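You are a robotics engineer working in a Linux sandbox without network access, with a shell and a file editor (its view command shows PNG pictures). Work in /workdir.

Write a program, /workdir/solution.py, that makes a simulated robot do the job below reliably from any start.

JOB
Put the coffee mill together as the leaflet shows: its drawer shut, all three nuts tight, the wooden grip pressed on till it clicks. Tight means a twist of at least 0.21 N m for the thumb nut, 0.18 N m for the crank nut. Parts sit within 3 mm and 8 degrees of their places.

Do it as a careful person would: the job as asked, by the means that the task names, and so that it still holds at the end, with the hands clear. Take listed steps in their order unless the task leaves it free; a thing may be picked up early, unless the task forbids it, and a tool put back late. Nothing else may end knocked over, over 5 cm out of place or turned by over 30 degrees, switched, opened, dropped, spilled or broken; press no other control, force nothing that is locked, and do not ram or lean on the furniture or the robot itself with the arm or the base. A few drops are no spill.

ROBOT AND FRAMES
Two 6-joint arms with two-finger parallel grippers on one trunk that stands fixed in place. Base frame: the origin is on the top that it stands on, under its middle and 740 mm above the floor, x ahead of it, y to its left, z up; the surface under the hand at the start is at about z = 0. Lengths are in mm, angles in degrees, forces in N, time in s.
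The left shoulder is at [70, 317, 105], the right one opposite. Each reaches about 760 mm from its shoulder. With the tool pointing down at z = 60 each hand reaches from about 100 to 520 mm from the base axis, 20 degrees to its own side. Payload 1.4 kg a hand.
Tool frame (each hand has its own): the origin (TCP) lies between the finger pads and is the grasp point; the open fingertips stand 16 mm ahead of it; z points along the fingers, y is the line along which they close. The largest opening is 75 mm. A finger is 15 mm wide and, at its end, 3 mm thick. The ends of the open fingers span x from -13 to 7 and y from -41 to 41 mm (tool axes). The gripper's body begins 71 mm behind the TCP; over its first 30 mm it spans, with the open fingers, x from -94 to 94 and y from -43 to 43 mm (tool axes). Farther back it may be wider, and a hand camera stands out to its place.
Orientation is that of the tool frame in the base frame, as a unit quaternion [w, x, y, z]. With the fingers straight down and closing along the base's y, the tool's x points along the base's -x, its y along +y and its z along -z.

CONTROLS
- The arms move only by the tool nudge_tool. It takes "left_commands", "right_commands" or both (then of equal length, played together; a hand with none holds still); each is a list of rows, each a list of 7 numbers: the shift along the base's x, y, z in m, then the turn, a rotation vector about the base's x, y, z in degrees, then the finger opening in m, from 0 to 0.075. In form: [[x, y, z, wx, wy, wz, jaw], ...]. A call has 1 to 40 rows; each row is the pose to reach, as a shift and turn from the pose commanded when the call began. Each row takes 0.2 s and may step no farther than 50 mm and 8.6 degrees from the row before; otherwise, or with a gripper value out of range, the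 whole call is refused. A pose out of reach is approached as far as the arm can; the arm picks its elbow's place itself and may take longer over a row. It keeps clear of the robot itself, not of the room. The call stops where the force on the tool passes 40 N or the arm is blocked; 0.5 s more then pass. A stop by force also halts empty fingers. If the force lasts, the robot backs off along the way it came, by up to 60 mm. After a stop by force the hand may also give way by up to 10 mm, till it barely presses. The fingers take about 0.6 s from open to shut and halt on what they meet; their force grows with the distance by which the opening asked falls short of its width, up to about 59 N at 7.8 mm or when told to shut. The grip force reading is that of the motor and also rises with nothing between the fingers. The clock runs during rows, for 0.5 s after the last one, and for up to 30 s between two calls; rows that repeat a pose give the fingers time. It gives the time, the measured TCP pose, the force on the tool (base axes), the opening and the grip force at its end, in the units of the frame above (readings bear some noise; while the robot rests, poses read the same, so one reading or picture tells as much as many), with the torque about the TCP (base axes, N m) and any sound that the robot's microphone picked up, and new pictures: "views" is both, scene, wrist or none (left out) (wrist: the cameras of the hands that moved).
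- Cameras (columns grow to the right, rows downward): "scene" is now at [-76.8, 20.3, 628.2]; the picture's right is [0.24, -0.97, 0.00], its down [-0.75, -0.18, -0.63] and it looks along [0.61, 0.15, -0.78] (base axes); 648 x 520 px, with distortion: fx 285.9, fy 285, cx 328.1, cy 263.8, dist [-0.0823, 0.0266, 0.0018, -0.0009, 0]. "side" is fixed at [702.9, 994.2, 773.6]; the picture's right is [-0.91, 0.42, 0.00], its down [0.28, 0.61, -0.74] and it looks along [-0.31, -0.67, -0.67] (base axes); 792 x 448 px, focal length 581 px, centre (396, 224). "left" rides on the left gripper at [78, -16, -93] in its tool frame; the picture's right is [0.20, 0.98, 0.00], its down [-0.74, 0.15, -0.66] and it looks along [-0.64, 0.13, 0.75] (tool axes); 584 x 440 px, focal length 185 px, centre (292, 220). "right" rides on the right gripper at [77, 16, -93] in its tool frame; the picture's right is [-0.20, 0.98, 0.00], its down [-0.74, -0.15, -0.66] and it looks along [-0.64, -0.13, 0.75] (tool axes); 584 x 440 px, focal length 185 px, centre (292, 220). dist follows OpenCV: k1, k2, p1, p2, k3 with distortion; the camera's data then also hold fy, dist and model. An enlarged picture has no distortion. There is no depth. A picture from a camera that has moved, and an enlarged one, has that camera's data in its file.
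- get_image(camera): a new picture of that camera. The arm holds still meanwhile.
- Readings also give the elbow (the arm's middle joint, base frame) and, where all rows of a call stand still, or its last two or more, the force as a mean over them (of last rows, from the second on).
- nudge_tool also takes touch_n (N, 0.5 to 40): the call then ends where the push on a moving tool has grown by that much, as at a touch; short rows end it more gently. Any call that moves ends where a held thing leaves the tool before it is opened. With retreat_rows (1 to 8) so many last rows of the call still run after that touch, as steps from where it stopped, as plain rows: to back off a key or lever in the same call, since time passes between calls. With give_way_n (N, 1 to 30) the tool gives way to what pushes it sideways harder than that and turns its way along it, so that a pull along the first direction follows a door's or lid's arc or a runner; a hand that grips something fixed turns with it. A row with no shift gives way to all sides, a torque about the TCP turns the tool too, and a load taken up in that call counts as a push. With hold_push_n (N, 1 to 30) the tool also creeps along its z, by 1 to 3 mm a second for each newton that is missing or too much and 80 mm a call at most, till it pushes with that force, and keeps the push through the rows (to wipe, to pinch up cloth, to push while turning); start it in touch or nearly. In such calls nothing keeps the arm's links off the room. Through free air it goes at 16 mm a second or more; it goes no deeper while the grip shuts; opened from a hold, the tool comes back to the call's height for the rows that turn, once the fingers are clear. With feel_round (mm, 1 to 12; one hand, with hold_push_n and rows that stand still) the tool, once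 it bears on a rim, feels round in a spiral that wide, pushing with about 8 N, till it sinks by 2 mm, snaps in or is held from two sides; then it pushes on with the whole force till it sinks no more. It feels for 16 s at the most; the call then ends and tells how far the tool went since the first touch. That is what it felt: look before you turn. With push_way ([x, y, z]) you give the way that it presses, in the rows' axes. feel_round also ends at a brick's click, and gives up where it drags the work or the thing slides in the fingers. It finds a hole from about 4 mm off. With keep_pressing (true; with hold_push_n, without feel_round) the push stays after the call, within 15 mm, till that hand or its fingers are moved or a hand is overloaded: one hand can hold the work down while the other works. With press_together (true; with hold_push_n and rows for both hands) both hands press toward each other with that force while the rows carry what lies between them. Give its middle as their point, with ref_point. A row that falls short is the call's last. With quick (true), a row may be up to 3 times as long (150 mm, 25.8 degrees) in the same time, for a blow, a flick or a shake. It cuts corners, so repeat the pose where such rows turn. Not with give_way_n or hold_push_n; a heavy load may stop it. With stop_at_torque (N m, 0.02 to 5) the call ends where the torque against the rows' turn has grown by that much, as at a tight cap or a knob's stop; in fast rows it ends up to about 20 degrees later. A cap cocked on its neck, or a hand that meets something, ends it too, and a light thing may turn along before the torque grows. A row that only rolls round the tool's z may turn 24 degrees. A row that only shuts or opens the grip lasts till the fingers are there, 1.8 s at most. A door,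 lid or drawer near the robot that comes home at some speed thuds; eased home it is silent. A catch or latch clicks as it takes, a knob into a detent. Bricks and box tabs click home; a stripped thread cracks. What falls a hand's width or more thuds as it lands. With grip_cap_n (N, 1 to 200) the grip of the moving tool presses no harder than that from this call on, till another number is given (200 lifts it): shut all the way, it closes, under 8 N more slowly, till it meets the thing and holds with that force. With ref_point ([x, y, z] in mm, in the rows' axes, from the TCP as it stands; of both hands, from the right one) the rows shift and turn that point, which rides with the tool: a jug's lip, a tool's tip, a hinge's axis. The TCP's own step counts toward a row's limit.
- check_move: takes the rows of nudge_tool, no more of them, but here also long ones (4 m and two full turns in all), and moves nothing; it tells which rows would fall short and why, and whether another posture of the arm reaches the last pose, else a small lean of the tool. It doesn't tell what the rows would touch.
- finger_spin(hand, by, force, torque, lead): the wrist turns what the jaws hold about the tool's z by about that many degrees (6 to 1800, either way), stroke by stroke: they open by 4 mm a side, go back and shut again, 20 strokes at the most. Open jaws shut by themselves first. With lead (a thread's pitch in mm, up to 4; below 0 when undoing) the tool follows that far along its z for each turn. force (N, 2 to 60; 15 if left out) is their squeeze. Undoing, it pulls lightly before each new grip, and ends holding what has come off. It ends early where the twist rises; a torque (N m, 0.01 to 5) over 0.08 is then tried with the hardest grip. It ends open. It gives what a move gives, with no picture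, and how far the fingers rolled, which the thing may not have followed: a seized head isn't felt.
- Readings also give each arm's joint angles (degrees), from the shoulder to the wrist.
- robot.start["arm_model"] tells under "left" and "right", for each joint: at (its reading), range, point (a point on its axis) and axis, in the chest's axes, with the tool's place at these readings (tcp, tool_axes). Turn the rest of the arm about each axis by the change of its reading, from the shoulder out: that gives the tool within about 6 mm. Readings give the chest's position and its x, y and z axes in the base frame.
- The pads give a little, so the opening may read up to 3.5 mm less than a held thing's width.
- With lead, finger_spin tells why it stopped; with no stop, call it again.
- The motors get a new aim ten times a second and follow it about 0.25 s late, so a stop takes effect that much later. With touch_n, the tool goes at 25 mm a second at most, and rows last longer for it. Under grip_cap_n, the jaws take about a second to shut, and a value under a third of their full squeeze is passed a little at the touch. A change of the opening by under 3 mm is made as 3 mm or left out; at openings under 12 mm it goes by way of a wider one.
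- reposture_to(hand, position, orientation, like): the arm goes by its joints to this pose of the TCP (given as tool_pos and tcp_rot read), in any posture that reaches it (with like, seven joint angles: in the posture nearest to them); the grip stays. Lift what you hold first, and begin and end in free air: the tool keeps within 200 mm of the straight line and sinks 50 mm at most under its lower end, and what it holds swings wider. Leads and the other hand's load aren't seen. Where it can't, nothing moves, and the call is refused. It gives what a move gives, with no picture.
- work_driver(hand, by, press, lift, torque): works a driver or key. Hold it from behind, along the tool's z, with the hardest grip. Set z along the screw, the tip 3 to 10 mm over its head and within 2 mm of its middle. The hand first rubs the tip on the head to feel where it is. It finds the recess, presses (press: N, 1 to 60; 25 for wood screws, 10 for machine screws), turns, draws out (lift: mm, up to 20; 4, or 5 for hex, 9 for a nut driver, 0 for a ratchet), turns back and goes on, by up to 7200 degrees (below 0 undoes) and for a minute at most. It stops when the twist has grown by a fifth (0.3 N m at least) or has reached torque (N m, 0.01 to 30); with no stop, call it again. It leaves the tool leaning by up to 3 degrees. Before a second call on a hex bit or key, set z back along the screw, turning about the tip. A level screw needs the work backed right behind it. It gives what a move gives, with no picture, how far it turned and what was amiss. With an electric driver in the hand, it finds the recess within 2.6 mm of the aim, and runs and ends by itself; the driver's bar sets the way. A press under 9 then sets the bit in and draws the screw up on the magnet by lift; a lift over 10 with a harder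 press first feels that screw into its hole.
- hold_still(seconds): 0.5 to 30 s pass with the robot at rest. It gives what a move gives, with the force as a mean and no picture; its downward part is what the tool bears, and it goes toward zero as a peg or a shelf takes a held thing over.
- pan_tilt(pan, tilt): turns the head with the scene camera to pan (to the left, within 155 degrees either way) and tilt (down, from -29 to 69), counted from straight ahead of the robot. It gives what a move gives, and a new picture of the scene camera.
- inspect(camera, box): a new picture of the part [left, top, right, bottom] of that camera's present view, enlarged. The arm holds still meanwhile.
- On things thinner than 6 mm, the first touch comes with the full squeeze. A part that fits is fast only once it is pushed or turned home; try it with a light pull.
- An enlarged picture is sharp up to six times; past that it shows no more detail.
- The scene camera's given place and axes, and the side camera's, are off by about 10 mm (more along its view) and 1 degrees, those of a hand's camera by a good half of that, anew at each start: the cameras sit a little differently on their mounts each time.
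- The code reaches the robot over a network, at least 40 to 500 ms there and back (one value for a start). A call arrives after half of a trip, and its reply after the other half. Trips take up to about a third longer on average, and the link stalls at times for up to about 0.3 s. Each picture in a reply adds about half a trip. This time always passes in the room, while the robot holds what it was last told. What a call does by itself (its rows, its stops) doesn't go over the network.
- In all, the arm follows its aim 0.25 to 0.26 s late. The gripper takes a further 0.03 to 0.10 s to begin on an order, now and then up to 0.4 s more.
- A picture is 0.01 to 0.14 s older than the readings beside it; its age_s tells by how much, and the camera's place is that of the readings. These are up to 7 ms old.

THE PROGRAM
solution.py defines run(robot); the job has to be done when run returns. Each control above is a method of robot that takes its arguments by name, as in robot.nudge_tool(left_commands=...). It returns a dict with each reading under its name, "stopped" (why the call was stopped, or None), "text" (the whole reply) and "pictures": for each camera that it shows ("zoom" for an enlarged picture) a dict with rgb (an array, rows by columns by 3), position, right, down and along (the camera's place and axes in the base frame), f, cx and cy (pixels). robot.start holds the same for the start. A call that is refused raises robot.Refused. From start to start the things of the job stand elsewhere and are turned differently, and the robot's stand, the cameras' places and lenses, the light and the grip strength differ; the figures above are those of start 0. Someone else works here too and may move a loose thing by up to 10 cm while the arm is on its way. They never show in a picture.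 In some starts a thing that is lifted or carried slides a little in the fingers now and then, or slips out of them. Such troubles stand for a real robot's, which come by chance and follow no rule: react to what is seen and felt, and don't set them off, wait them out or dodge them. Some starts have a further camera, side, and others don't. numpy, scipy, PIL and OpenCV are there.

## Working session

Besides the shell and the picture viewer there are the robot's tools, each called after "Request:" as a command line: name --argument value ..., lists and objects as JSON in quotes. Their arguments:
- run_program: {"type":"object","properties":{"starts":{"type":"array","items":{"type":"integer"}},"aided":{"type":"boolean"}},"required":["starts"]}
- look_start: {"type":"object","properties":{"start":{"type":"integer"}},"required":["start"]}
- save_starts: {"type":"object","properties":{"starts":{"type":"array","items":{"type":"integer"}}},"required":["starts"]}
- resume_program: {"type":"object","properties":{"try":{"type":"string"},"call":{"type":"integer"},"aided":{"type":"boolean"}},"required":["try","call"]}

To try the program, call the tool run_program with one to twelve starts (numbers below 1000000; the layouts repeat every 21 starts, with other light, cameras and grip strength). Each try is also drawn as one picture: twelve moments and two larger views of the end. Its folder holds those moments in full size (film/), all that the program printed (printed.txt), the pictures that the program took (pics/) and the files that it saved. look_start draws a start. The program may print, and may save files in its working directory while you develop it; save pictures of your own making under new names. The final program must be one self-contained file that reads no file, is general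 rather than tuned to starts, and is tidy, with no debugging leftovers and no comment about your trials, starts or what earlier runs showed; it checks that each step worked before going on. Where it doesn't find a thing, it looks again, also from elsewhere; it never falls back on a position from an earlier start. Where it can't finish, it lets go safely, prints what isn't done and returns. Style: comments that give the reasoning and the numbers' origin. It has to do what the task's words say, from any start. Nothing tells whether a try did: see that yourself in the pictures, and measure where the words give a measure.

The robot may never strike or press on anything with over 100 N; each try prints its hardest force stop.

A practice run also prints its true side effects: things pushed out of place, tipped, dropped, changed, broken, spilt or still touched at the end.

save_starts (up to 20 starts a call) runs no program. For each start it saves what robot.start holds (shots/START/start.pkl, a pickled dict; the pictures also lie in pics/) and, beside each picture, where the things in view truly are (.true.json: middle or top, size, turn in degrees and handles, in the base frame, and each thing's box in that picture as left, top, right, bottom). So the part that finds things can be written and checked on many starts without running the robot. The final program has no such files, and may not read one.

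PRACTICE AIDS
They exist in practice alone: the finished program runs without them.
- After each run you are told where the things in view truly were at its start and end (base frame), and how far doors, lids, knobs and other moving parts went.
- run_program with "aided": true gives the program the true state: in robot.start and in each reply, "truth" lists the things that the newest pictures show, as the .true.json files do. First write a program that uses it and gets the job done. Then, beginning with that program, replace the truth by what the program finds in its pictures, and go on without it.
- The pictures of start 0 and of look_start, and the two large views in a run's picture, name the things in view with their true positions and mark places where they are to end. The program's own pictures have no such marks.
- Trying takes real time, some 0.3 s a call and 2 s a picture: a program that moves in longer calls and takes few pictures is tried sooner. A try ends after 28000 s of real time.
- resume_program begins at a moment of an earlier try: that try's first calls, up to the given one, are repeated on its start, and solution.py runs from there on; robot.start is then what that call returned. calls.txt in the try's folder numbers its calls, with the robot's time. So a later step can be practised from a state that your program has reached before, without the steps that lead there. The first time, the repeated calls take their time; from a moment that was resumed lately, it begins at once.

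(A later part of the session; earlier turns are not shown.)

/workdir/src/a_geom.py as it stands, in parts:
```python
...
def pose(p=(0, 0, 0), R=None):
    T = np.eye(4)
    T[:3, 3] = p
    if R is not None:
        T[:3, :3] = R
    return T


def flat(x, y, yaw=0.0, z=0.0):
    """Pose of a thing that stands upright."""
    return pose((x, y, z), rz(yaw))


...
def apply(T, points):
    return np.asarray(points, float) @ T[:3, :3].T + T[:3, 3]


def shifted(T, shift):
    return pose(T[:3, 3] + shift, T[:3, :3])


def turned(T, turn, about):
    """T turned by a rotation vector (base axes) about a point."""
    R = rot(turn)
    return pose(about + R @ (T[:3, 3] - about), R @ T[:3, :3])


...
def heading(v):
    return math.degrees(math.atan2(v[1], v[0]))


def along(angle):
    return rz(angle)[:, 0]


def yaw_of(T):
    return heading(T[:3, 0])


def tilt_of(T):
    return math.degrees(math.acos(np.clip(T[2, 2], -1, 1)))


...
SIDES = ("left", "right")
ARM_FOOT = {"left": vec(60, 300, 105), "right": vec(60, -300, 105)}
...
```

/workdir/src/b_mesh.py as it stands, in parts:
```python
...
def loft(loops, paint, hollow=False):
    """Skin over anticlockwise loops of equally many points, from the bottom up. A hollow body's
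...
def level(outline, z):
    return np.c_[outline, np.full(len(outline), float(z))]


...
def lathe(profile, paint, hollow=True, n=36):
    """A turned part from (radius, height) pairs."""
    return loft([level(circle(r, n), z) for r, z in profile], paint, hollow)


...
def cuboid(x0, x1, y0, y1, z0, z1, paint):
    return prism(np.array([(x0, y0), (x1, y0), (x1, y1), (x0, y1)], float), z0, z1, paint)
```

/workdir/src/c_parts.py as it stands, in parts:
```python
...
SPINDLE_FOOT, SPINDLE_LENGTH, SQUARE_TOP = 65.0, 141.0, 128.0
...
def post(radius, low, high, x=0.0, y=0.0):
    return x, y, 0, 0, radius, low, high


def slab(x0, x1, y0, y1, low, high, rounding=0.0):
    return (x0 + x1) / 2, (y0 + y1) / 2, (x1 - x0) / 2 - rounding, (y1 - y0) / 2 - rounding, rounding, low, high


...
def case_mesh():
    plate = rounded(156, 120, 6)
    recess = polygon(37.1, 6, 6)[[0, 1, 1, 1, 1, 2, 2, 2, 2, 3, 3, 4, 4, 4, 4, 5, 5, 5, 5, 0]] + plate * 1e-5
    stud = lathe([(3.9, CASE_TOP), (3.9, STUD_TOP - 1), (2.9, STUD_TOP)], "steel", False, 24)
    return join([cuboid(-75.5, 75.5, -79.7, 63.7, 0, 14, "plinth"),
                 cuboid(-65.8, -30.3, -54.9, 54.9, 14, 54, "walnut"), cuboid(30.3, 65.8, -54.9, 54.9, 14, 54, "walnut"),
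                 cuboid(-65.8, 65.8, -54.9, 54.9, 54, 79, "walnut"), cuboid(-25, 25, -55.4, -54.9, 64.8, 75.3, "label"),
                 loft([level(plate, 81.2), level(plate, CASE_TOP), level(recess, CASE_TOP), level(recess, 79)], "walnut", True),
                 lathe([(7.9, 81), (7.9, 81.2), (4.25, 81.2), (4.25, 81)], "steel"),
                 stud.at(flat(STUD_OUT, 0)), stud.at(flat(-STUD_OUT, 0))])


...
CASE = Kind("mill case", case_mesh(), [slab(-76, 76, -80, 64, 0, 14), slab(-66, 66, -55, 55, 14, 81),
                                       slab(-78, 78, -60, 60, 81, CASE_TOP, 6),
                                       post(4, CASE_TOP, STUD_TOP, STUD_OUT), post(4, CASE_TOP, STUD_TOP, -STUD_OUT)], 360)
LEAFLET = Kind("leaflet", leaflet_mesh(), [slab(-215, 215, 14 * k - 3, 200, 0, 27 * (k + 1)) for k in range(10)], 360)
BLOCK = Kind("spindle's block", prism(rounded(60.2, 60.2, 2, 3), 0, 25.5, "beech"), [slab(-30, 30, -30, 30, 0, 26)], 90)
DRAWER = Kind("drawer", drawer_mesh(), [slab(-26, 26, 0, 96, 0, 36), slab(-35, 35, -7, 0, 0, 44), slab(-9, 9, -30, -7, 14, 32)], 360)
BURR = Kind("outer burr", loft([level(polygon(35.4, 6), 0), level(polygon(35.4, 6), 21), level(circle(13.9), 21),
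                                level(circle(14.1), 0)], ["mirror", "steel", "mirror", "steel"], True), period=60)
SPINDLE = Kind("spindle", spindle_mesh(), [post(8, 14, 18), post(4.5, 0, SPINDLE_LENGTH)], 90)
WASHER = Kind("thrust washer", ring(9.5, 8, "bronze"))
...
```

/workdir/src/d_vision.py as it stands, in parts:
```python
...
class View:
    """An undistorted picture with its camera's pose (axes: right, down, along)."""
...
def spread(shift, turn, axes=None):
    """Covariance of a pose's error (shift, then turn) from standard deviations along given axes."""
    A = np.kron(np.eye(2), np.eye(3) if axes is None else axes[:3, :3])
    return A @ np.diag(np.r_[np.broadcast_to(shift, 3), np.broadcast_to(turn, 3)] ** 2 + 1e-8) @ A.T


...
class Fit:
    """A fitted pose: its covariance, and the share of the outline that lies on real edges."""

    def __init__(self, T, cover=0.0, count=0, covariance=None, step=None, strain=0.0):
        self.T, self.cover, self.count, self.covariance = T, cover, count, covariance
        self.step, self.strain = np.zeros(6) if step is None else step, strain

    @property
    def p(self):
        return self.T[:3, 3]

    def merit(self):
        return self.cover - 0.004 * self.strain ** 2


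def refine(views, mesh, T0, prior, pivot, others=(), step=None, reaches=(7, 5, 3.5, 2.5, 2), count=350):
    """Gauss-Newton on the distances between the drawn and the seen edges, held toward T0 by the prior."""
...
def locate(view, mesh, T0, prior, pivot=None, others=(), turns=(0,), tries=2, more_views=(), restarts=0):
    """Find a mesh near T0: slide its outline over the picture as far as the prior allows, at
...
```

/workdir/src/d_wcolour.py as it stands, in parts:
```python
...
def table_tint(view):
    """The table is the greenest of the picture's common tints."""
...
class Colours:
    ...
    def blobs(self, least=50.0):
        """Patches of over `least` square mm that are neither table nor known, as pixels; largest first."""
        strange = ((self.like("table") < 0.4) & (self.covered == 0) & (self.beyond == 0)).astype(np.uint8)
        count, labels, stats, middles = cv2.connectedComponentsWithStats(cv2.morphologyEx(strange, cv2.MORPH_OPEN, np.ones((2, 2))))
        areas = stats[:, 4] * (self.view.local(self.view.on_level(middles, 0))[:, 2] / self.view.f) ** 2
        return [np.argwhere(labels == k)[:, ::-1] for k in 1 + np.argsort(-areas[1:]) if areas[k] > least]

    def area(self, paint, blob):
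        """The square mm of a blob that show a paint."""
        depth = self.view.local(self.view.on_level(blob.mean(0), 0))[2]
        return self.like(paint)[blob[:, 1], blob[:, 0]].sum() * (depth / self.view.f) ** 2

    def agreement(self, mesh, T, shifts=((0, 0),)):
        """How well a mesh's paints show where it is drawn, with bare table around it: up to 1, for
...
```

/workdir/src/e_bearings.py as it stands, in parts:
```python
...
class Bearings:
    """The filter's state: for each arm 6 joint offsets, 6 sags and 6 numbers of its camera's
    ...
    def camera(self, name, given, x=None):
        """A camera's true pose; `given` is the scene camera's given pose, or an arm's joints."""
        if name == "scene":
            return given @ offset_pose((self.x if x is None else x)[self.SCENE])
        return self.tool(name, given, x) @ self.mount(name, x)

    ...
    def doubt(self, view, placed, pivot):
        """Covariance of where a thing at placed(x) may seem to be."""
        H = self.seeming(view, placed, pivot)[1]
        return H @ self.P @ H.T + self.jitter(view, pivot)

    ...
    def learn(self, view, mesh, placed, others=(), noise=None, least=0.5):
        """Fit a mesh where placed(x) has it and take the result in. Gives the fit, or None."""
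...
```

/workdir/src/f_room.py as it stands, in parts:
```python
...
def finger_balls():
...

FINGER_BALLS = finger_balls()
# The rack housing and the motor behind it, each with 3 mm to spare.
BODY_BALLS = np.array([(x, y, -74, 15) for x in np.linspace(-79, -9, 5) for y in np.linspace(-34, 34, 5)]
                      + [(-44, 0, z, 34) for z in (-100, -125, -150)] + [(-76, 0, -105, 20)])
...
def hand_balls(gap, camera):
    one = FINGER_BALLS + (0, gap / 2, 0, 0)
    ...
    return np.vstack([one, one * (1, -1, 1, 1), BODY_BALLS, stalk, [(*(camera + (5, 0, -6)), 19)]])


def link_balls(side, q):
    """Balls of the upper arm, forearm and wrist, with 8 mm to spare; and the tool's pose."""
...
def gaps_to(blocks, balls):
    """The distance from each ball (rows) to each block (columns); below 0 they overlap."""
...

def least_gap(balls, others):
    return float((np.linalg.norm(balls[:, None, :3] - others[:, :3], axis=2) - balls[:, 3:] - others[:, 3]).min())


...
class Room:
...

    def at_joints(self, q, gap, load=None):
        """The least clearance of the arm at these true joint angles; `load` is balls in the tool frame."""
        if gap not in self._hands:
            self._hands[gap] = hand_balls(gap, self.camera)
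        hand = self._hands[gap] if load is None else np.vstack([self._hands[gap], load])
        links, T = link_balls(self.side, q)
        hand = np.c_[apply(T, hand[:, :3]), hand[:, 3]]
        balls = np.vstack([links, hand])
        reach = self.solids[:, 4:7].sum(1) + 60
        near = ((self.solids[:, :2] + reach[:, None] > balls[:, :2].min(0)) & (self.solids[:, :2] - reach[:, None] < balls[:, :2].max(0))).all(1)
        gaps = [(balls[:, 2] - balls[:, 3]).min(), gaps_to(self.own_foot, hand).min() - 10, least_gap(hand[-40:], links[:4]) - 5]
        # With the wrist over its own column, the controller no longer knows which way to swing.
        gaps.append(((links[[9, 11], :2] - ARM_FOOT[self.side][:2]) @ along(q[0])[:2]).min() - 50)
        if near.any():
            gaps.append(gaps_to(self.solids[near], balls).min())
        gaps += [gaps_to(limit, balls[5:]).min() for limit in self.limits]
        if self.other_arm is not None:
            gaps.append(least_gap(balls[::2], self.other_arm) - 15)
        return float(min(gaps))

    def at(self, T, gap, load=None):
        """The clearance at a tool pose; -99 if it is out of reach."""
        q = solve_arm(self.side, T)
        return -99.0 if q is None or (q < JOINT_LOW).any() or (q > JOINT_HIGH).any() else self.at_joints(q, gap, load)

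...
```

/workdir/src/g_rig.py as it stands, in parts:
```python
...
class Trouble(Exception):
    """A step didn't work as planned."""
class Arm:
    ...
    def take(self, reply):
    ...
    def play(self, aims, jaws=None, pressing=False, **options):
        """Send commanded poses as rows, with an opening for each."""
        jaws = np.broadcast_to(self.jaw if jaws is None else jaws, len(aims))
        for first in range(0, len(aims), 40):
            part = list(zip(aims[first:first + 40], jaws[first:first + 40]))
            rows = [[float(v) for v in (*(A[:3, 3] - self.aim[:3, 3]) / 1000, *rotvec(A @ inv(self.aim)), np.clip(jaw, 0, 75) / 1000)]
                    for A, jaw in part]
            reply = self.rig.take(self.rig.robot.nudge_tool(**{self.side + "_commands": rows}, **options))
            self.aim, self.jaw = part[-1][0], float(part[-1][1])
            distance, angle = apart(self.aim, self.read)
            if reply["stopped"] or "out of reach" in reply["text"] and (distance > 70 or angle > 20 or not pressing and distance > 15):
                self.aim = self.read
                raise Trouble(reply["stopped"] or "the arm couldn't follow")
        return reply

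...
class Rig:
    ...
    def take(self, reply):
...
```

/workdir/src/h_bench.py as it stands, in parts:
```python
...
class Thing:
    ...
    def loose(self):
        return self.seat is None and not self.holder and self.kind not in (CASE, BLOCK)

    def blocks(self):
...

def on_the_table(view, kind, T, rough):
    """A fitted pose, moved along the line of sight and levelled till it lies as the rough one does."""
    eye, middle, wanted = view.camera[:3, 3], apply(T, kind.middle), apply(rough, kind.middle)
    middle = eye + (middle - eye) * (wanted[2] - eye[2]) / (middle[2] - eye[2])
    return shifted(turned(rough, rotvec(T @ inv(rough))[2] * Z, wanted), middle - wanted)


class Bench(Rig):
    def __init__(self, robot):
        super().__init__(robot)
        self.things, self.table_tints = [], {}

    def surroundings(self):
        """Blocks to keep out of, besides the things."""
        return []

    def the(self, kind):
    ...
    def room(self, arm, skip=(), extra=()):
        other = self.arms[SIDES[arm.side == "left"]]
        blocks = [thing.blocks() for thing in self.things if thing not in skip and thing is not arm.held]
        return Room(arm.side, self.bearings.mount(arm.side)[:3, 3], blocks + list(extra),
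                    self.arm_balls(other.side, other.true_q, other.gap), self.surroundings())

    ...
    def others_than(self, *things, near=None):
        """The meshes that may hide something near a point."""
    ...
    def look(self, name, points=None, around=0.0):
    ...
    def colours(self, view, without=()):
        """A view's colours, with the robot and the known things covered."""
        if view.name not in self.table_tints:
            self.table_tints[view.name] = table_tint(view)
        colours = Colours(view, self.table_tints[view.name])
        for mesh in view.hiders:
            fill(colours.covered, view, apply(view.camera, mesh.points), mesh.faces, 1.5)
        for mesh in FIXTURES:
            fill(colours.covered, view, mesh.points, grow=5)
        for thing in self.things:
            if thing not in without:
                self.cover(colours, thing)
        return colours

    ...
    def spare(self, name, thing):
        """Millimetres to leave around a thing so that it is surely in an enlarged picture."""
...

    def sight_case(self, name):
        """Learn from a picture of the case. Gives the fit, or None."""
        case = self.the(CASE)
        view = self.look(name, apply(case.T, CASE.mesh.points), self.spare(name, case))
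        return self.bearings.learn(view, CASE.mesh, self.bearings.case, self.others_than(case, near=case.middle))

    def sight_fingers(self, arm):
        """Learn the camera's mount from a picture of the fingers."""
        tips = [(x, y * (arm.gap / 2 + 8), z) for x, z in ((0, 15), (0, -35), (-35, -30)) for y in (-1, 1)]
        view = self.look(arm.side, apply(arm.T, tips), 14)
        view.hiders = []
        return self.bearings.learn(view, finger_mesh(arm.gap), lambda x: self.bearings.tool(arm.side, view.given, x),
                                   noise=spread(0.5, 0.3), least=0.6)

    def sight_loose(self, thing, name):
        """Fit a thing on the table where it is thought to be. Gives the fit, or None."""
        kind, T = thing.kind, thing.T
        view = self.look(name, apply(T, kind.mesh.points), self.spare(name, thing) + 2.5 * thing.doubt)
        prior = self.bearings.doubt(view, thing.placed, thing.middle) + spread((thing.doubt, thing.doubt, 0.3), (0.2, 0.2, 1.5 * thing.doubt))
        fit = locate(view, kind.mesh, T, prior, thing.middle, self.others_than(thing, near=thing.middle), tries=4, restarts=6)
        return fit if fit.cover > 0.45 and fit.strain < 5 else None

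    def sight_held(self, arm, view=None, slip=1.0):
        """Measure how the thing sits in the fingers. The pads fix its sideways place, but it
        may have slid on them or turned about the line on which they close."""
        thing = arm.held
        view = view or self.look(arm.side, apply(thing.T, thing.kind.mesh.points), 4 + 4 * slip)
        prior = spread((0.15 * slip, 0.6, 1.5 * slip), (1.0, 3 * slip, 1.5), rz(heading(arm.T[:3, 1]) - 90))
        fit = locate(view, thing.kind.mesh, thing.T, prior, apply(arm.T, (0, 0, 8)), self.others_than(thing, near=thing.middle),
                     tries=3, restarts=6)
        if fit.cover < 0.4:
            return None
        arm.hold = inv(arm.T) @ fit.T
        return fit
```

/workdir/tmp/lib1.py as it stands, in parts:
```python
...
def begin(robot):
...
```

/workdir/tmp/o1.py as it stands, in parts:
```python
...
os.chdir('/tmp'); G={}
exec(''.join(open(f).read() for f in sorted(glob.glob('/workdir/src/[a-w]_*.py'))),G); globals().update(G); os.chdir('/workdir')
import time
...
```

```bash
cd /workdir; for r in 017 018 019 020 021 022 023; do d=$(ls -d runs/${r}_* | head -1); echo "#### $d"; awk '/^def run\(robot\)/{f=1} f' $d/solution.py | cut -c1-260; done | head -150; grep -n "lag" runs/025_start13/log.txt | cut -c1-210 | sed -n '5,9p;22,30p'
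```

```text
#### runs/017_start13
def run(robot):
    b=restore(robot,'/workdir/runs/016_start13/state_sleeve.pkl'); a=b.arms['left']; B=b.bearings
    t=b.the(HOPPER); name='red hopper'
    grasps=[Grasp(57,low,20,l,f,cost=0) for l in (30,35,40,45) for f in range(0,180,15) for low in (25,35)]
    sp=b.the(SPINDLE); sp.kind=Kind('x',SPINDLE.mesh,[post(3,0,141)])
    g,turn,seat=plan(b,a,t,grasps,[pose((0,0,89))@k for k in likes(HOPPER)],[(0,0,124),(0,0,0)]); sp.kind=SPINDLE
    b.take_thing(a,t,g,turn); log(inv(g.tool)[:3,3],a.hold[:3,3],rotvec(a.hold@g.tool),a.gap)
    b.travel(a,B.case()@seat@pose((0,0,124))@inv(a.hold)); b.sight_held(a); b.sight_case('left'); tell(b,name)
    T=B.case()@seat@inv(a.hold)
    a.line(shifted(T,27*Z),speed=60,rest=1); say(a,'hover'); b.sight_case('left'); b.sight_held(a); b.look('left',t.middle,80); tell(b,name); dump(b,'hover')
    T=B.case()@seat@inv(a.hold)
    for h in (22,16,8,0,-1.5):
        a.line(shifted(T,h*Z),speed=25,rest=1); say(a,h); tell(b,name)
        if a.aim[2,3]-a.read[2,3]<-2.2: break
    let_go(b,a,seat,14); tell(b,name); a.line(shifted(a.aimed,100*Z)); tell(b,name); b.sight_case('left'); dump(b,'hopper')
#### runs/018_start13
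def run(robot):
    b=restore(robot,'/workdir/runs/017_start13/state_hopper.pkl'); a=b.arms['left']; B=b.bearings
    t=[x for x in b.things if x.kind is THUMB_NUT][1]
    for sx in (60,-60):
        for l in (0,10,20,30,40,45):
            log(sx,l,arc_of(b,a,t,Grasp(28.8,5,8,l),B.case()@pose((sx,0,95)),36))
    sx=60; g=Grasp(28.8,5,8,30); P=B.case()@pose((sx,0,95)); th,span=arc_of(b,a,t,g,P,36)
    seat=flat(sx,0,th,95)
    g,turn,seat=plan(b,a,t,[g],[seat],[(0,0,0),(0,0,25)])
    b.take_thing(a,t,g,turn); log(inv(g.tool)[:3,3],a.hold[:3,3],rotvec(a.hold@g.tool),a.gap)
    b.travel(a,B.case()@seat@pose((0,0,24))@inv(a.hold)); b.sight_held(a); b.sight_case('left'); b.look('left',apply(P,(0,0,15)),30); dump(b,'hover')
    T=B.case()@seat@inv(a.hold)
    a.line(shifted(T,17*Z),speed=25,rest=1); b.settle(a,shifted(T,17*Z),0.6,4)
    for h in (17,12,9,6,3,0):
        a.line(shifted(T,h*Z),speed=25,rest=1); tsay(a,h); log(nut_truth(b,P))
        if a.aim[2,3]-a.read[2,3]<-1.5: break
    b.look('left',apply(P,(0,0,15)),30); dump(b,'on')
    T=shifted(T,h*Z)
    for k in range(10,span+1,20):
        a.line(turned(T,-(k-10)*Z,P[:3,3]),turned(T,-k*Z,P[:3,3]),rest=1); tsay(a,k); log(nut_truth(b,P))
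    b.look('left',apply(P,(0,0,15)),30); dump(b,'turned')
#### runs/019_start13
def run(robot):
    b=restore(robot,'/workdir/runs/018_start13/state_turned.pkl'); a=b.arms['left']; B=b.bearings
    t=a.held; P=B.case()@pose((60,0,102.3)); c=P[:3,3]
    let_go(b,a,pose((60,0,102.3)),8); log(nut_truth(b,P))
    g=Grasp(28.8,5,8,45); th,span=arc_of(b,a,t,g,P,36); log(th,span)
    T0=P@pose(R=rz(th))@g.tool
    a.line(shifted(a.aimed,25*Z)); b.travel(a,shifted(T0,25*Z)); a.line(T0,rest=1); a.grip(36,grip_cap_n=12)
    z=102.3
    for k in range(26):
        T=shifted(T0,(z-102.3)*Z)
        a.grip(0); tsay(a,'shut') if False else None; F=b.robot.last['left_grasp_force']
        a.line(*[turned(shifted(T,-0.8*Z),-s*Z,c) for s in np.linspace(0,span,12)[1:]],speed=200,rest=1)
        lag=rotvec(a.aim@inv(a.read)); n=nut_truth(b,P)
        log(k,'#%d'%b.robot.calls,'t %.0f'%b.robot.clock,'lag',a.aim[:3,3]-a.read[:3,3],lag,'M',b.robot.last['left_torque'],'gap',a.gap,F,n); z=n[0][0][2]-7.5
        if lag[2]<-1.5: break
        a.grip(36); a.line(*[turned(T,-s*Z,c) for s in np.linspace(span,0,12)[1:]],speed=200,rest=1)
        if k%4==3: dump(b,'s%d'%k)
    dump(b,'tight')
#### runs/020_start13
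def run(robot):
    b=restore(robot,'/workdir/runs/019_start13/state_s19.pkl'); a=b.arms['left']; B=b.bearings
    t=[x for x in b.things if x.kind is THUMB_NUT][1]; P=B.case()@pose((60,0,94.6)); c=P[:3,3]
    g=Grasp(28.8,5,8,45); T=P@pose(R=rz(170))@g.tool
    a.line(*[turned(T,s*Z,c) for s in (20,10,0)],rest=1)
    for cap in (20,30,40,50,200):
        a.grip(0,grip_cap_n=cap); log('cap',cap,b.robot.last['left_grasp_force'],b.robot.last['left_torque'],rotvec(a.aim@inv(a.read)))
        for s in (2,4,7,11,16,24):
            a.line(turned(T,-s*Z,c),speed=60,rest=1)
            lag=rotvec(a.aim@inv(a.read)); n=nut_truth(b,P)
            log('  ',s,'#%d'%b.robot.calls,'lag',a.aim[:3,3]-a.read[:3,3],lag,'M',b.robot.last['left_torque'],'F',a.force,'gap',a.gap,n[0][1],TRUTH['mill case']['yaw'],TRUTH['red hopper']['yaw'])
        a.grip(36); a.line(*[turned(T,-s*Z,c) for s in (12,0)],speed=200,rest=1); log(nut_truth(b,P))
#### runs/021_start13
def run(robot):
    b=restore(robot,'/workdir/runs/017_start13/state_hopper.pkl'); a=b.arms['left']; B=b.bearings
    ring_on(b,a,b.the(COVER),'hopper cover',[Grasp(58,8.5,7,l) for l in (30,35,40)],142,144)
    ring_on(b,a,b.the(GRIND_RING),'notched grind ring',[Grasp(37,2,9,l) for l in (30,35,40)],158,160)
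    ring_on(b,a,b.the(LOCK_RING),'lock ring',[Grasp(26,1.5,6,l) for l in (30,35,40)],170,172)
    t=b.the(CRANK); sp=b.the(SPINDLE); sp.kind=Kind('x',SPINDLE.mesh,[post(3,0,141)])
    g,turn,seat=plan(b,a,t,[Grasp(14,1.5,8,l,f,(30,0)) for l in (30,35,40) for f in (0,180)],[flat(0,0,45+k,178) for k in (0,90,180,270)],[(0,0,40),(0,0,0)]); sp.kind=SPINDLE
    b.take_thing(a,t,g,turn); log(inv(g.tool)[:3,3],a.hold[:3,3],rotvec(a.hold@g.tool),a.gap)
    b.travel(a,B.case()@seat@pose((0,0,40))@inv(a.hold)); b.sight_held(a); b.look('left',apply(B.case(),(0,0,206)),25); dump(b,'crankhover')
    ring_down(b,a,t,'crank arm',seat,178,178)
    t=b.the(CRANK_NUT); g=Grasp(27.4,4,10,40); P=B.case()@pose((0,0,196)); sp.kind=Kind('x',SPINDLE.mesh,[post(3,0,125)]); th,span=arc_of(b,a,t,g,P,35); log(th,span)
    g,turn,seat=plan(b,a,t,[g],[flat(0,0,th,196)],[(0,0,0),(0,0,22)]); sp.kind=SPINDLE
    b.take_thing(a,t,g,turn); log(inv(g.tool)[:3,3],a.hold[:3,3],rotvec(a.hold@g.tool),a.gap)
    b.travel(a,B.case()@seat@pose((0,0,22))@inv(a.hold)); b.sight_held(a); b.look('left',apply(P,(0,0,10)),30); dump(b,'nuthover')
    T=B.case()@seat@inv(a.hold)
    a.line(shifted(T,13*Z),speed=25,rest=1); b.settle(a,shifted(T,13*Z),0.6,4)
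    for h in (13,8,5,3,1,-1,-3):
        a.line(shifted(T,h*Z),speed=25,rest=1); tsay(a,h); log(nut_truth(b,P))
        if a.aim[2,3]-a.read[2,3]<-1.3: break
    b.look('left',apply(P,(0,0,5)),30); dump(b,'on'); c=apply(a.T@a.hold,(0,0,0)); w=a.gap
    T=shifted(T,(h+0.5)*Z); z0=nut_truth(b,P)[0][0][2]; z=z0; b.extra=dict(T=T,c=c,span=span)
    for k in range(26):
        n=10 if k<4 else 7
        Tk=shifted(T,(z-z0)*Z); arc=[a.command_for(turned(Tk,-s*Z,c)) for s in span*(0.5-0.5*np.cos(np.linspace(0,np.pi,n+1)))]
        if k==0: a.play(arc[1:],w-3,quick=True)
        else: a.play([arc[-1]]*2+arc[-2::-1]+[arc[0]]*3+arc[1:],[w+9]*(n+3)+[w-3]*(n+2),quick=True)
        lag=rotvec(a.aim@inv(a.read)); nt=nut_truth(b,P)
        log(k,'#%d'%b.robot.calls,'t %.0f'%b.robot.clock,'lag',a.aim[:3,3]-a.read[:3,3],lag,'M',b.robot.last['left_torque'],'gap',a.gap,b.robot.last['left_grasp_force'],nt,[(TRUTH[x]['yaw'],TRUTH[x]['tilt']) for x in ('crank arm','steel spindle')]); z=nt[0][0]
        if abs(wrap(TRUTH['crank arm']['yaw']-yaw_of(b.the(CRANK).T)))>50 or lag[2]<-0.8 and k>3: break
    b.look('left',apply(P,(0,0,5)),30); dump(b,'tight')
#### runs/022_start13
def run(robot):
    b=restore(robot,'/workdir/runs/021_start13/state_crankhover.pkl'); a=b.arms['left']; B=b.bearings
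    t=b.the(CRANK); sp=b.the(SPINDLE); seat=flat(0,0,-45,178); T=B.case()@seat@inv(a.hold); H=28
    rng=np.random.default_rng(1); name='crank arm'
    for k in range(16):
        o=vec(*rng.uniform(-2.2,2.2,2),0)
        a.line(shifted(T,o+(H+9)*Z),shifted(T,o+(H+2)*Z),speed=40,rest=1); b.sink(a,shifted(T,o+(H-3.5)*Z)); a.line(shifted(a.aimed,8*Z),speed=40)
    b.sight_held(a); tell(b,name,'steel spindle')
    A=b.feel_in(a,shifted(T,H*Z),1.0); log('in')
    for h in (8,12,16,20,26.5):
        if not b.sink(a,shifted(A,-h*Z)): break
    tell(b,name,'steel spindle')
    if h<20: dump(b,'stuck'); return
    let_go(b,a,seat,10); a.line(shifted(a.aimed,50*Z)); tell(b,name,'steel spindle'); b.look('left',t.middle,50)
    t=b.the(CRANK_NUT)
    # move the nut to a free place first
    g,turn,s=plan(b,a,t,[Grasp(27.4,4,10,l) for l in (0,10,20)],[inv(B.case())@flat(330,20)@k for k in likes(CRANK_NUT)],[(0,0,0),(0,0,30)])
    b.take_thing(a,t,g,turn); P=B.case()@s@inv(a.hold); b.travel(a,shifted(P,25*Z)); b.sink(a,shifted(P,0.5*Z)); t.lying=a.T@a.hold; t.lying=flat(*t.lying[:2,3]); let_go(b,a,None); a.line(shifted(a.aimed,40*Z)); dump(b,'crank')
    g=Grasp(27.4,4,10,40); P=B.case()@pose((0,0,196)); sp.kind=Kind('x',SPINDLE.mesh,[post(3,0,125)]); th,span=arc_of(b,a,t,g,P,35); log(th,span)
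    g,turn,seat=plan(b,a,t,[g],[flat(0,0,th,196)],[(0,0,0),(0,0,22)]); sp.kind=SPINDLE
    b.take_thing(a,t,g,turn); log(inv(g.tool)[:3,3],a.hold[:3,3],rotvec(a.hold@g.tool),a.gap)
    b.travel(a,B.case()@seat@pose((0,0,22))@inv(a.hold)); b.sight_held(a); b.look('left',apply(P,(0,0,10)),30); dump(b,'nuthover')
    T=B.case()@seat@inv(a.hold); A=b.feel_in(a,shifted(T,10*Z),1.5); log(nut_truth(b,P))
    for h in (5,7,9,11,13,15):
        ok=b.sink(a,shifted(A,-h*Z)); log(nut_truth(b,P))
        if not ok: break
    b.look('left',apply(P,(0,0,5)),30); dump(b,'on'); c=apply(a.T@a.hold,(0,0,0)); w=a.gap
    T=shifted(a.T,-0.7*Z); z0=nut_truth(b,P)[0][0][2]; z=z0; b.extra=dict(T=T,c=c,span=span)
    for k in range(26):
        n=10 if k<4 else 7
        Tk=shifted(T,(z-z0)*Z); arc=[a.command_for(turned(Tk,-s*Z,c)) for s in span*(0.5-0.5*np.cos(np.linspace(0,np.pi,n+1)))]
        if k==0: a.play(arc[1:],w-3,quick=True)
        else: a.play([arc[-1]]*2+arc[-2::-1]+[arc[0]]*3+arc[1:],[w+9]*(n+3)+[w-3]*(n+2),quick=True)
        lag=rotvec(a.aim@inv(a.read)); nt=nut_truth(b,P)
        log(k,'#%d'%b.robot.calls,'t %.0f'%b.robot.clock,'lag',a.aim[:3,3]-a.read[:3,3],lag,'M',b.robot.last['left_torque'],'gap',a.gap,b.robot.last['left_grasp_force'],nt,[(TRUTH[x]['yaw'],TRUTH[x]['tilt']) for x in ('crank arm','steel spindle')]); z=nt[0][0]
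        if abs(wrap(TRUTH['crank arm']['yaw']-yaw_of(b.the(CRANK).T)))>50 or lag[2]<-0.8 and k>3: break
    b.look('left',apply(P,(0,0,5)),30); dump(b,'tight')
#### runs/023_start13
def run(robot):
    b=restore(robot,'/workdir/runs/021_start13/state_crankhover.pkl'); a=b.arms['left']; B=b.bearings; b.robot.calls=416
    t=b.the(CRANK); sp=b.the(SPINDLE); t.seat,t.holder,a.held=flat(0,0,-45,178),None,None; a.aim=a.read; a.jaw=a.gap
    b.robot.get_image(camera='scene')
    old=b.sight_loose
    def sl(thing,name):
        f=old(thing,name)
        return f if f else Fit(shifted(true_pose('crank nut'),vec(0,0,0)))
    b.sight_loose=sl
    t=b.the(CRANK_NUT)
13:2 #492 t 662 lag [-0.6  -1.13 -0.44] [ 0.35  0.07 -0.3 ] M [0.05, -0.03, 0.1] gap 27.0 25.9 [([355.0, 282.0, 207.0], -88.0, 0, [196.0, 217.0])] [(-76.0, 5), (14.0, 0)] H [ 0.11  0.3  -1.23] [-1.2 -1.9  0.3]
14:3 #494 t 667 lag [-0.6  -0.53 -0.44] [-0.   -0.17 -0.44] M [-0.05, -0.05, 0.1] gap 26.8 20.5 [([355.0, 282.0, 206.0], 165.0, 0, [196.0, 216.0])] [(-76.0, 5), (14.0, 0)] H [ 0.21  0.2  -1.23] [-1.4 -0.6  0.5]
15:4 #496 t 672 lag [-0.9  -0.23 -0.64] [ 0.31  0.03 -0.62] M [0.06, 0.05, 0.06] gap 26.8 20.5 [([355.0, 282.0, 206.0], 56.0, 0, [196.0, 216.0])] [(-76.0, 5), (13.0, 0)] H [ 0.41  0.1  -1.23] [-0.7 -0.9  0. ]
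16:5 #498 t 678 lag [-0.5  -0.93  0.16] [ 0.13 -0.21 -0.67] M [0.01, 0.02, 0.06] gap 27.3 26.7 [([355.0, 282.0, 206.0], -53.0, 0, [196.0, 216.0])] [(-76.0, 5), (13.0, 0)] H [ 0.21  0.2  -1.23] [ 0.2 -0.8  0.4]
17:6 #500 t 684 lag [-0.6  -0.43 -0.64] [ 0.37  0.07 -0.34] M [0.08, 0.05, 0.06] gap 26.8 17.9 [([355.0, 282.0, 205.0], -161.0, 0, [195.0, 216.0])] [(-76.0, 5), (13.0, 0)] H [ 0.21  0.2  -1.23] [-0.4 -0.2  0.3]
31:20 lag [-0.21 -1.29 -0.57] [-0.78  0.38 -0.54] M [0.06, -0.03, 0.13] 27.3 [([354.0, 282.0, 202.0], -22.0, 0, [192.0, 212.0])] -77.0 -135.0 H [ 0.91 -0.3  -3.53] [0.5 0.1 1.5]
32:26 lag [ 0.08 -1.15 -0.56] [-0.59  0.15 -0.85] M [0.05, 0.01, 0.15] 27.3 [([354.0, 283.0, 202.0], -28.0, 0, [192.0, 212.0])] -77.0 -135.0 H [ 1.01 -0.3  -3.53] [-0.3 -0.9  2. ]
33:32 lag [ 0.13 -1.45 -0.34] [-0.61  0.28 -0.71] M [0.05, 0.05, 0.12] 27.3 [([354.0, 283.0, 202.0], -34.0, 0, [192.0, 212.0])] -78.0 -135.0 H [ 1.01 -0.6  -3.53] [-0.5 -0.4  1.3]
34:38 lag [-0.14 -1.8  -0.22] [-0.52  0.31 -0.79] M [-0.01, 0.07, 0.13] 27.0 [([354.0, 283.0, 202.0], -40.0, 0, [192.0, 212.0])] -78.0 -135.0 H [ 1.01 -0.6  -3.53] [-0.1 -1.   0.6]
35:44 lag [-0.23 -2.01 -0.08] [-0.38  0.25 -0.77] M [0.05, -0.09, 0.08] 27.0 [([354.0, 283.0, 202.0], -45.0, 0, [192.0, 212.0])] -78.0 -135.0 H [ 1.11 -0.7  -3.63] [-0.6  0.2  2.3]
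36:50 lag [-0.16 -1.58 -0.14] [-0.41  0.29 -1.  ] M [0.0, 0.08, 0.13] 27.0 [([354.0, 283.0, 202.0], -50.0, 0, [192.0, 212.0])] -78.0 -135.0 H [ 1.11 -0.7  -3.63] [-0.3 -1.1  1.4]
37:56 lag [ 0.17 -1.13 -0.2 ] [-0.25  0.28 -1.05] M [0.0, 0.1, 0.11] 27.0 [([354.0, 283.0, 202.0], -56.0, 0, [192.0, 212.0])] -78.0 -135.0 H [ 1.11 -0.7  -3.63] [ 0.2 -0.7  2.4]
38:62 lag [-0.33 -1.58 -0.15] [-0.14  0.09 -0.99] M [0.04, -0.09, 0.11] 27.0 [([354.0, 283.0, 202.0], -62.0, 0, [192.0, 212.0])] -78.0 -135.0 H [ 1.11 -0.7  -3.63] [-0.7 -0.5  0.3]
39:68 lag [-0.28 -1.53  0.01] [-0.06  0.25 -1.  ] M [0.0, 0.08, 0.14] 27.0 [([354.0, 283.0, 202.0], -68.0, 0, [192.0, 212.0])] -78.0 -135.0 H [ 1.21 -0.8  -3.73] [-1.3 -0.3  1. ]
```

```bash
cd /workdir; python3 - <<'E'
import re
def sub(p,a,b,n=1):
    s=open(p).read(); assert a in s,(p,a); open(p,'w').write(s.replace(a,b,n))
p='src/c_parts.py'
sub(p,'''                 cuboid(-65.8, -30.3, -54.9, 54.9, 14, 54, "walnut"), cuboid(30.3, 65.8, -54.9, 54.9, 14, 54, "walnut"),
                 cuboid(''','''                 loft([level(walls, 14), level(walls, 54)], "walnut", None),
                 cuboid(''')
sub(p,'''    stud = lathe([(3.9''','''    walls = np.array([(-65.8, -54.9), (-30.3, -54.9), (-30.3, 45), (30.3, 45), (30.3, -54.9), (65.8, -54.9), (65.8, 54.9), (-65.8, 54.9)])
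    stud = lathe([(3.9''')
sub(p,'''[slab(-26, 26, 0, 96, 0, 36), slab(-35, 35, -7, 0, 0, 44), slab(-9, 9, -30, -7, 14, 32)], 360)''',
'''[slab(-26, -22, 0, 96, 0, 36), slab(22, 26, 0, 96, 0, 36), slab(-26, 26, 92, 96, 0, 36),
                                        slab(-26, 26, 0, 96, 0, 4), slab(-35, 35, -7, 0, 0, 44), slab(-9, 9, -30, -7, 14, 32)], 360)''')
sub(p,'''[post(8, 14, 18), post(4.5, 0, SPINDLE_LENGTH)], 90)''','''[post(8, 14, 18), post(4, 0, SQUARE_TOP), post(3, SQUARE_TOP, SPINDLE_LENGTH)], 90)''')
E
sed -n 38,94p src/b_mesh.py
```

```text
    return sum(meshes[1:], meshes[0])


def loft(loops, paint, hollow=False):
    """Skin over anticlockwise loops of equally many points, from the bottom up. A hollow body's
    loops go up outside and down inside; any other gets a cap at each end."""
    loops = np.asarray(loops, float)
    count, n = loops.shape[:2]
    paints = [paint] * (count + 1) if isinstance(paint, str) else list(paint)
    i, j = np.arange(n), (np.arange(n) + 1) % n
    points, faces, colours = list(loops.reshape(-1, 3)), [], []
    for k in range(count if hollow else count - 1):
        low, high = k * n, (k + 1) % count * n
        faces += [np.c_[low + i, low + j, high + j], np.c_[low + i, high + j, high + i]]
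        colours += [paints[k]] * (2 * n)
    if not hollow:
        points += [loops[0].mean(0), loops[-1].mean(0)]
        top = (count - 1) * n
        faces += [np.c_[j, i, np.full(n, count * n)], np.c_[top + i, top + j, np.full(n, count * n + 1)]]
        colours += [paints[0]] * n + [paints[count - 2]] * n
    return Mesh(points, np.vstack(faces), colours)


def level(outline, z):
    return np.c_[outline, np.full(len(outline), float(z))]


def circle(radius, n=36):
    a = np.arange(n) * 2 * np.pi / n
    # The corners stand out by as much as the sides fall short, so the mean radius is true.
    return np.c_[np.cos(a), np.sin(a)] * radius * (1 + (np.pi / n) ** 2 / 3)


def polygon(flats, sides, n=36, first=0.0):
    """A regular polygon, given across its flats, drawn with n points; a corner lies at `first`."""
    a = np.radians(first) + np.arange(n) * 2 * np.pi / n
    off = (a - np.radians(first)) % (2 * np.pi / sides) - np.pi / sides
    return np.c_[np.cos(a), np.sin(a)] * (flats / 2 / np.cos(off))[:, None]


def rounded(width, depth, radius, per_corner=5):
    corners = ((1, 1), (-1, 1), (-1, -1), (1, -1))
    return np.array([vec(sx * (width / 2 - radius), sy * (depth / 2 - radius)) + radius * along(90 * k + a)[:2]
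                     for k, (sx, sy) in enumerate(corners) for a in np.linspace(0, 90, per_corner)])


def lathe(profile, paint, hollow=True, n=36):
    """A turned part from (radius, height) pairs."""
    return loft([level(circle(r, n), z) for r, z in profile], paint, hollow)


def prism(outline, low, high, paint):
    return loft([level(outline, low), level(outline, high)], paint)


def cuboid(x0, x1, y0, y1, z0, z1, paint):
    return prism(np.array([(x0, y0), (x1, y0), (x1, y1), (x0, y1)], float), z0, z1, paint)
```

```bash
cd /workdir; cat > tmp/ed.py <<'E'
def sub(p,a,b,n=1):
    p='/workdir/src/'+p+'.py'; s=open(p).read(); assert a in s,(p,a); open(p,'w').write(s.replace(a,b,n))
def cut(p,a,b,new=''):
    """replace from the start of a up to (not including) b"""
    p='/workdir/src/'+p+'.py'; s=open(p).read(); i=s.index(a); j=s.index(b,i) if b else len(s); open(p,'w').write(s[:i]+new+s[j:])
E
cat > tmp/t.py <<'E'
from tmp.ed import *
sub('c_parts','''                 loft([level(walls, 14), level(walls, 54)], "walnut", None),
''','''                 cuboid(-65.8, -30.3, -54.9, 54.9, 14, 54, "walnut"), cuboid(30.3, 65.8, -54.9, 54.9, 14, 54, "walnut"),
                 cuboid(-30.3, 30.3, 45, 54.9, 14, 54, "walnut"),
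''')
cut('c_parts','    walls = np.array(','    stud = lathe')
cut('f_room','    def at_joints(self','    def at(self, T','''    def balls(self, q, gap, load=None):
        """The arm at these true joint angles; `load` is balls in the tool frame."""
        if gap not in self._hands:
            self._hands[gap] = hand_balls(gap, self.camera)
        hand = self._hands[gap] if load is None else np.vstack([self._hands[gap], load])
        links, T = link_balls(self.side, q)
        return np.vstack([links, np.c_[apply(T, hand[:, :3]), hand[:, 3]]])

    def gaps(self, q, balls):
        """The clearance of each ball."""
        links, hand = balls[:FINGERS.start], balls[FINGERS.start:]
        gaps = balls[:, 2] - balls[:, 3]
        # With the wrist over its own column, the controller no longer knows which way to swing.
        gaps[0] = min(gaps[0], gaps_to(self.own_foot, hand).min() - 10, least_gap(hand[-40:], links[:4]) - 5,
                      ((links[[9, 11], :2] - ARM_FOOT[self.side][:2]) @ along(q[0])[:2]).min() - 50,
                      *(gaps_to(limit, balls[5:]).min() for limit in self.limits))
        if self.other_arm is not None:
            gaps[0] = min(gaps[0], least_gap(balls[::2], self.other_arm) - 15)
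        near = blocks_near(self.solids, balls)
        return np.minimum(gaps, gaps_to(self.solids[near], balls).min(1)) if near.any() else gaps

    def at_joints(self, q, gap, load=None):
        return float(self.gaps(q, self.balls(q, gap, load)).min())

''')
sub('f_room','''def least_gap(''','''def blocks_near(blocks, balls):
    reach = blocks[:, 4:7].sum(1, keepdims=True) + 60
    return ((blocks[:, :2] + reach > balls[:, :2].min(0)) & (blocks[:, :2] - reach < balls[:, :2].max(0))).all(1)


def least_gap(''')
sub('f_room','''FINGER_BALLS = finger_balls()
''','''FINGER_BALLS = finger_balls()
FINGERS = slice(12, 12 + 2 * len(FINGER_BALLS))         # where they are among a whole arm's balls
''')
sub('g_rig','''            reply = self.rig.take(self.rig.robot.nudge_tool(**{self.side + "_commands": rows}, **options))
''','''            try:
                reply = self.rig.take(self.rig.robot.nudge_tool(**{self.side + "_commands": rows}, **options))
            except self.rig.robot.Refused as refusal:
                raise Trouble(f"a move was refused: {refusal}") from refusal
''')
sub('g_rig','''    @property
    def true_q(self):''','''    @property
    def other(self):
        return self.rig.arms[SIDES[self.side == "left"]]

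    @property
    def true_q(self):''')
sub('h_bench','''        return self.seat is None and not self.holder and self.kind not in (CASE, BLOCK)
''','''        """Whether it may be picked up and put aside."""
        standing = self.kind is SPINDLE and tilt_of(self.lying) < 20
        return self.seat is None and not self.holder and not standing and self.kind not in (CASE, BLOCK, LEAFLET)
''')
cut('h_bench','def on_the_table(','class Bench','''def levelled(kind, T, rough):
    """A fitted pose, turned about its middle till it lies as the rough one does."""
    about = apply(rough, kind.middle)
    if tilt_of(rough) > 60:
        turn = heading(T[:3, 2]) - heading(rough[:3, 2])
    else:
        turn = yaw_of(T) - yaw_of(rough) if kind.period else 0
    return shifted(turned(rough, turn * Z, about), apply(T, kind.middle) - about)


def on_the_table(view, kind, T, rough):
    """A fitted pose, levelled and moved along the line of sight till it is as low as the rough one."""
    eye, middle = view.camera[:3, 3], apply(T, kind.middle)
    return shifted(levelled(kind, T, rough), (middle - eye) * (apply(rough, kind.middle) - middle)[2] / (middle - eye)[2])


''')
sub('h_bench','''        self.things, self.table_tints = [], {}
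''','''        self.things = []
        self.table_tints = {name: table_tint(View(picture)) for name, picture in self.lenses.items()}
        self.front_evidence = 0.0           # how much better the case has fitted than its mirror image
''')
sub('h_bench','''        if view.name not in self.table_tints:
            self.table_tints[view.name] = table_tint(view)
''','')
sub('h_bench','''        other = self.arms[SIDES[arm.side == "left"]]
''','''        other = arm.other
''')
cut('h_bench','    def sight_case(','    def sight_fingers','''    def sight_case(self, name):
        """Learn from a picture of the case. Gives the fit, or None."""
        case = self.the(CASE)
        view = self.look(name, apply(case.T, CASE.mesh.points), self.spare(name, case))
        others = self.others_than(case, near=case.middle)
        fit = self.bearings.learn(view, CASE.mesh, self.bearings.case, others, least=0.45)
        if fit and self.front_evidence < 0.5 and not any(thing.seat is not None for thing in self.things):
            # Only the plinth, the label and the drawer's opening tell its front from its back.
            both = [refine([view], CASE.mesh, fit.T @ flat(0, 0, turn), spread(0.5, 0.2), case.middle, others) for turn in (0, 180)]
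            self.front_evidence += both[0].cover - both[1].cover
            if self.front_evidence < 0:
                self.bearings.x[Bearings.PLACE[2]] += 180
                self.front_evidence *= -1
        return fit

''')
cut('h_bench','    def sight_loose(','    def sight_held','''    def sight_loose(self, thing, name):
        """Fit a thing on the table about where it is thought to be. Gives the view and the fit, or None."""
        kind, T = thing.kind, thing.T
        view = self.look(name, apply(T, kind.mesh.points), self.spare(name, thing) + 2.5 * thing.doubt)
        colours, others = self.colours(view, [thing]), self.others_than(thing, near=thing.middle)
        blurred = self.bearings.doubt(view, thing.placed, thing.middle)

        def guesses():
            yield T, blurred + spread((thing.doubt, thing.doubt, 0.3), (0.2, 0.2, 1.5 * thing.doubt))
            # Failing that, its colours show where to begin.
            stance = pose(-T[:3, 3] * (1, 1, 0)) @ T
            for blob in colours.blobs()[:4] if thing.loose else ():
                if colours.area(kind.paint, blob) > 0.2 * kind.paint_area:
                    for _, guess in colours.guess(kind, stance, blob)[:2]:
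                        yield guess, blurred / 4 + spread((2, 2, 1), (0.2, 0.2, 6))

        for guess, prior in guesses():
            fit = locate(view, kind.mesh, guess, prior, apply(guess, kind.middle), others, tries=4, restarts=6)
            # The spindle is too thin to show a colour.
            if fit.cover > 0.4 and fit.strain < 5 and (kind is SPINDLE or colours.agreement(kind.mesh, fit.T)[0][0] > 0.3):
                return view, fit
        return None

''')
E
./py tmp/t.py; grep -n "T\[2, 2\]\|stance" src/d_wcolour.py | head
```

```text
121:    def guess(self, kind, stance, blob):
123:        view, middle = self.view, apply(stance, kind.middle) * (1, 1, 0)
130:        period = kind.period if abs(stance[2, 2]) > 0.9 else 360
136:                T = flat(*at[:2], yaw) @ pose(-middle) @ stance
169:            if score > 0.35 and all(distance > 70 or angle > 15 for distance, angle in (apart(T, P) for P in kept)):
```

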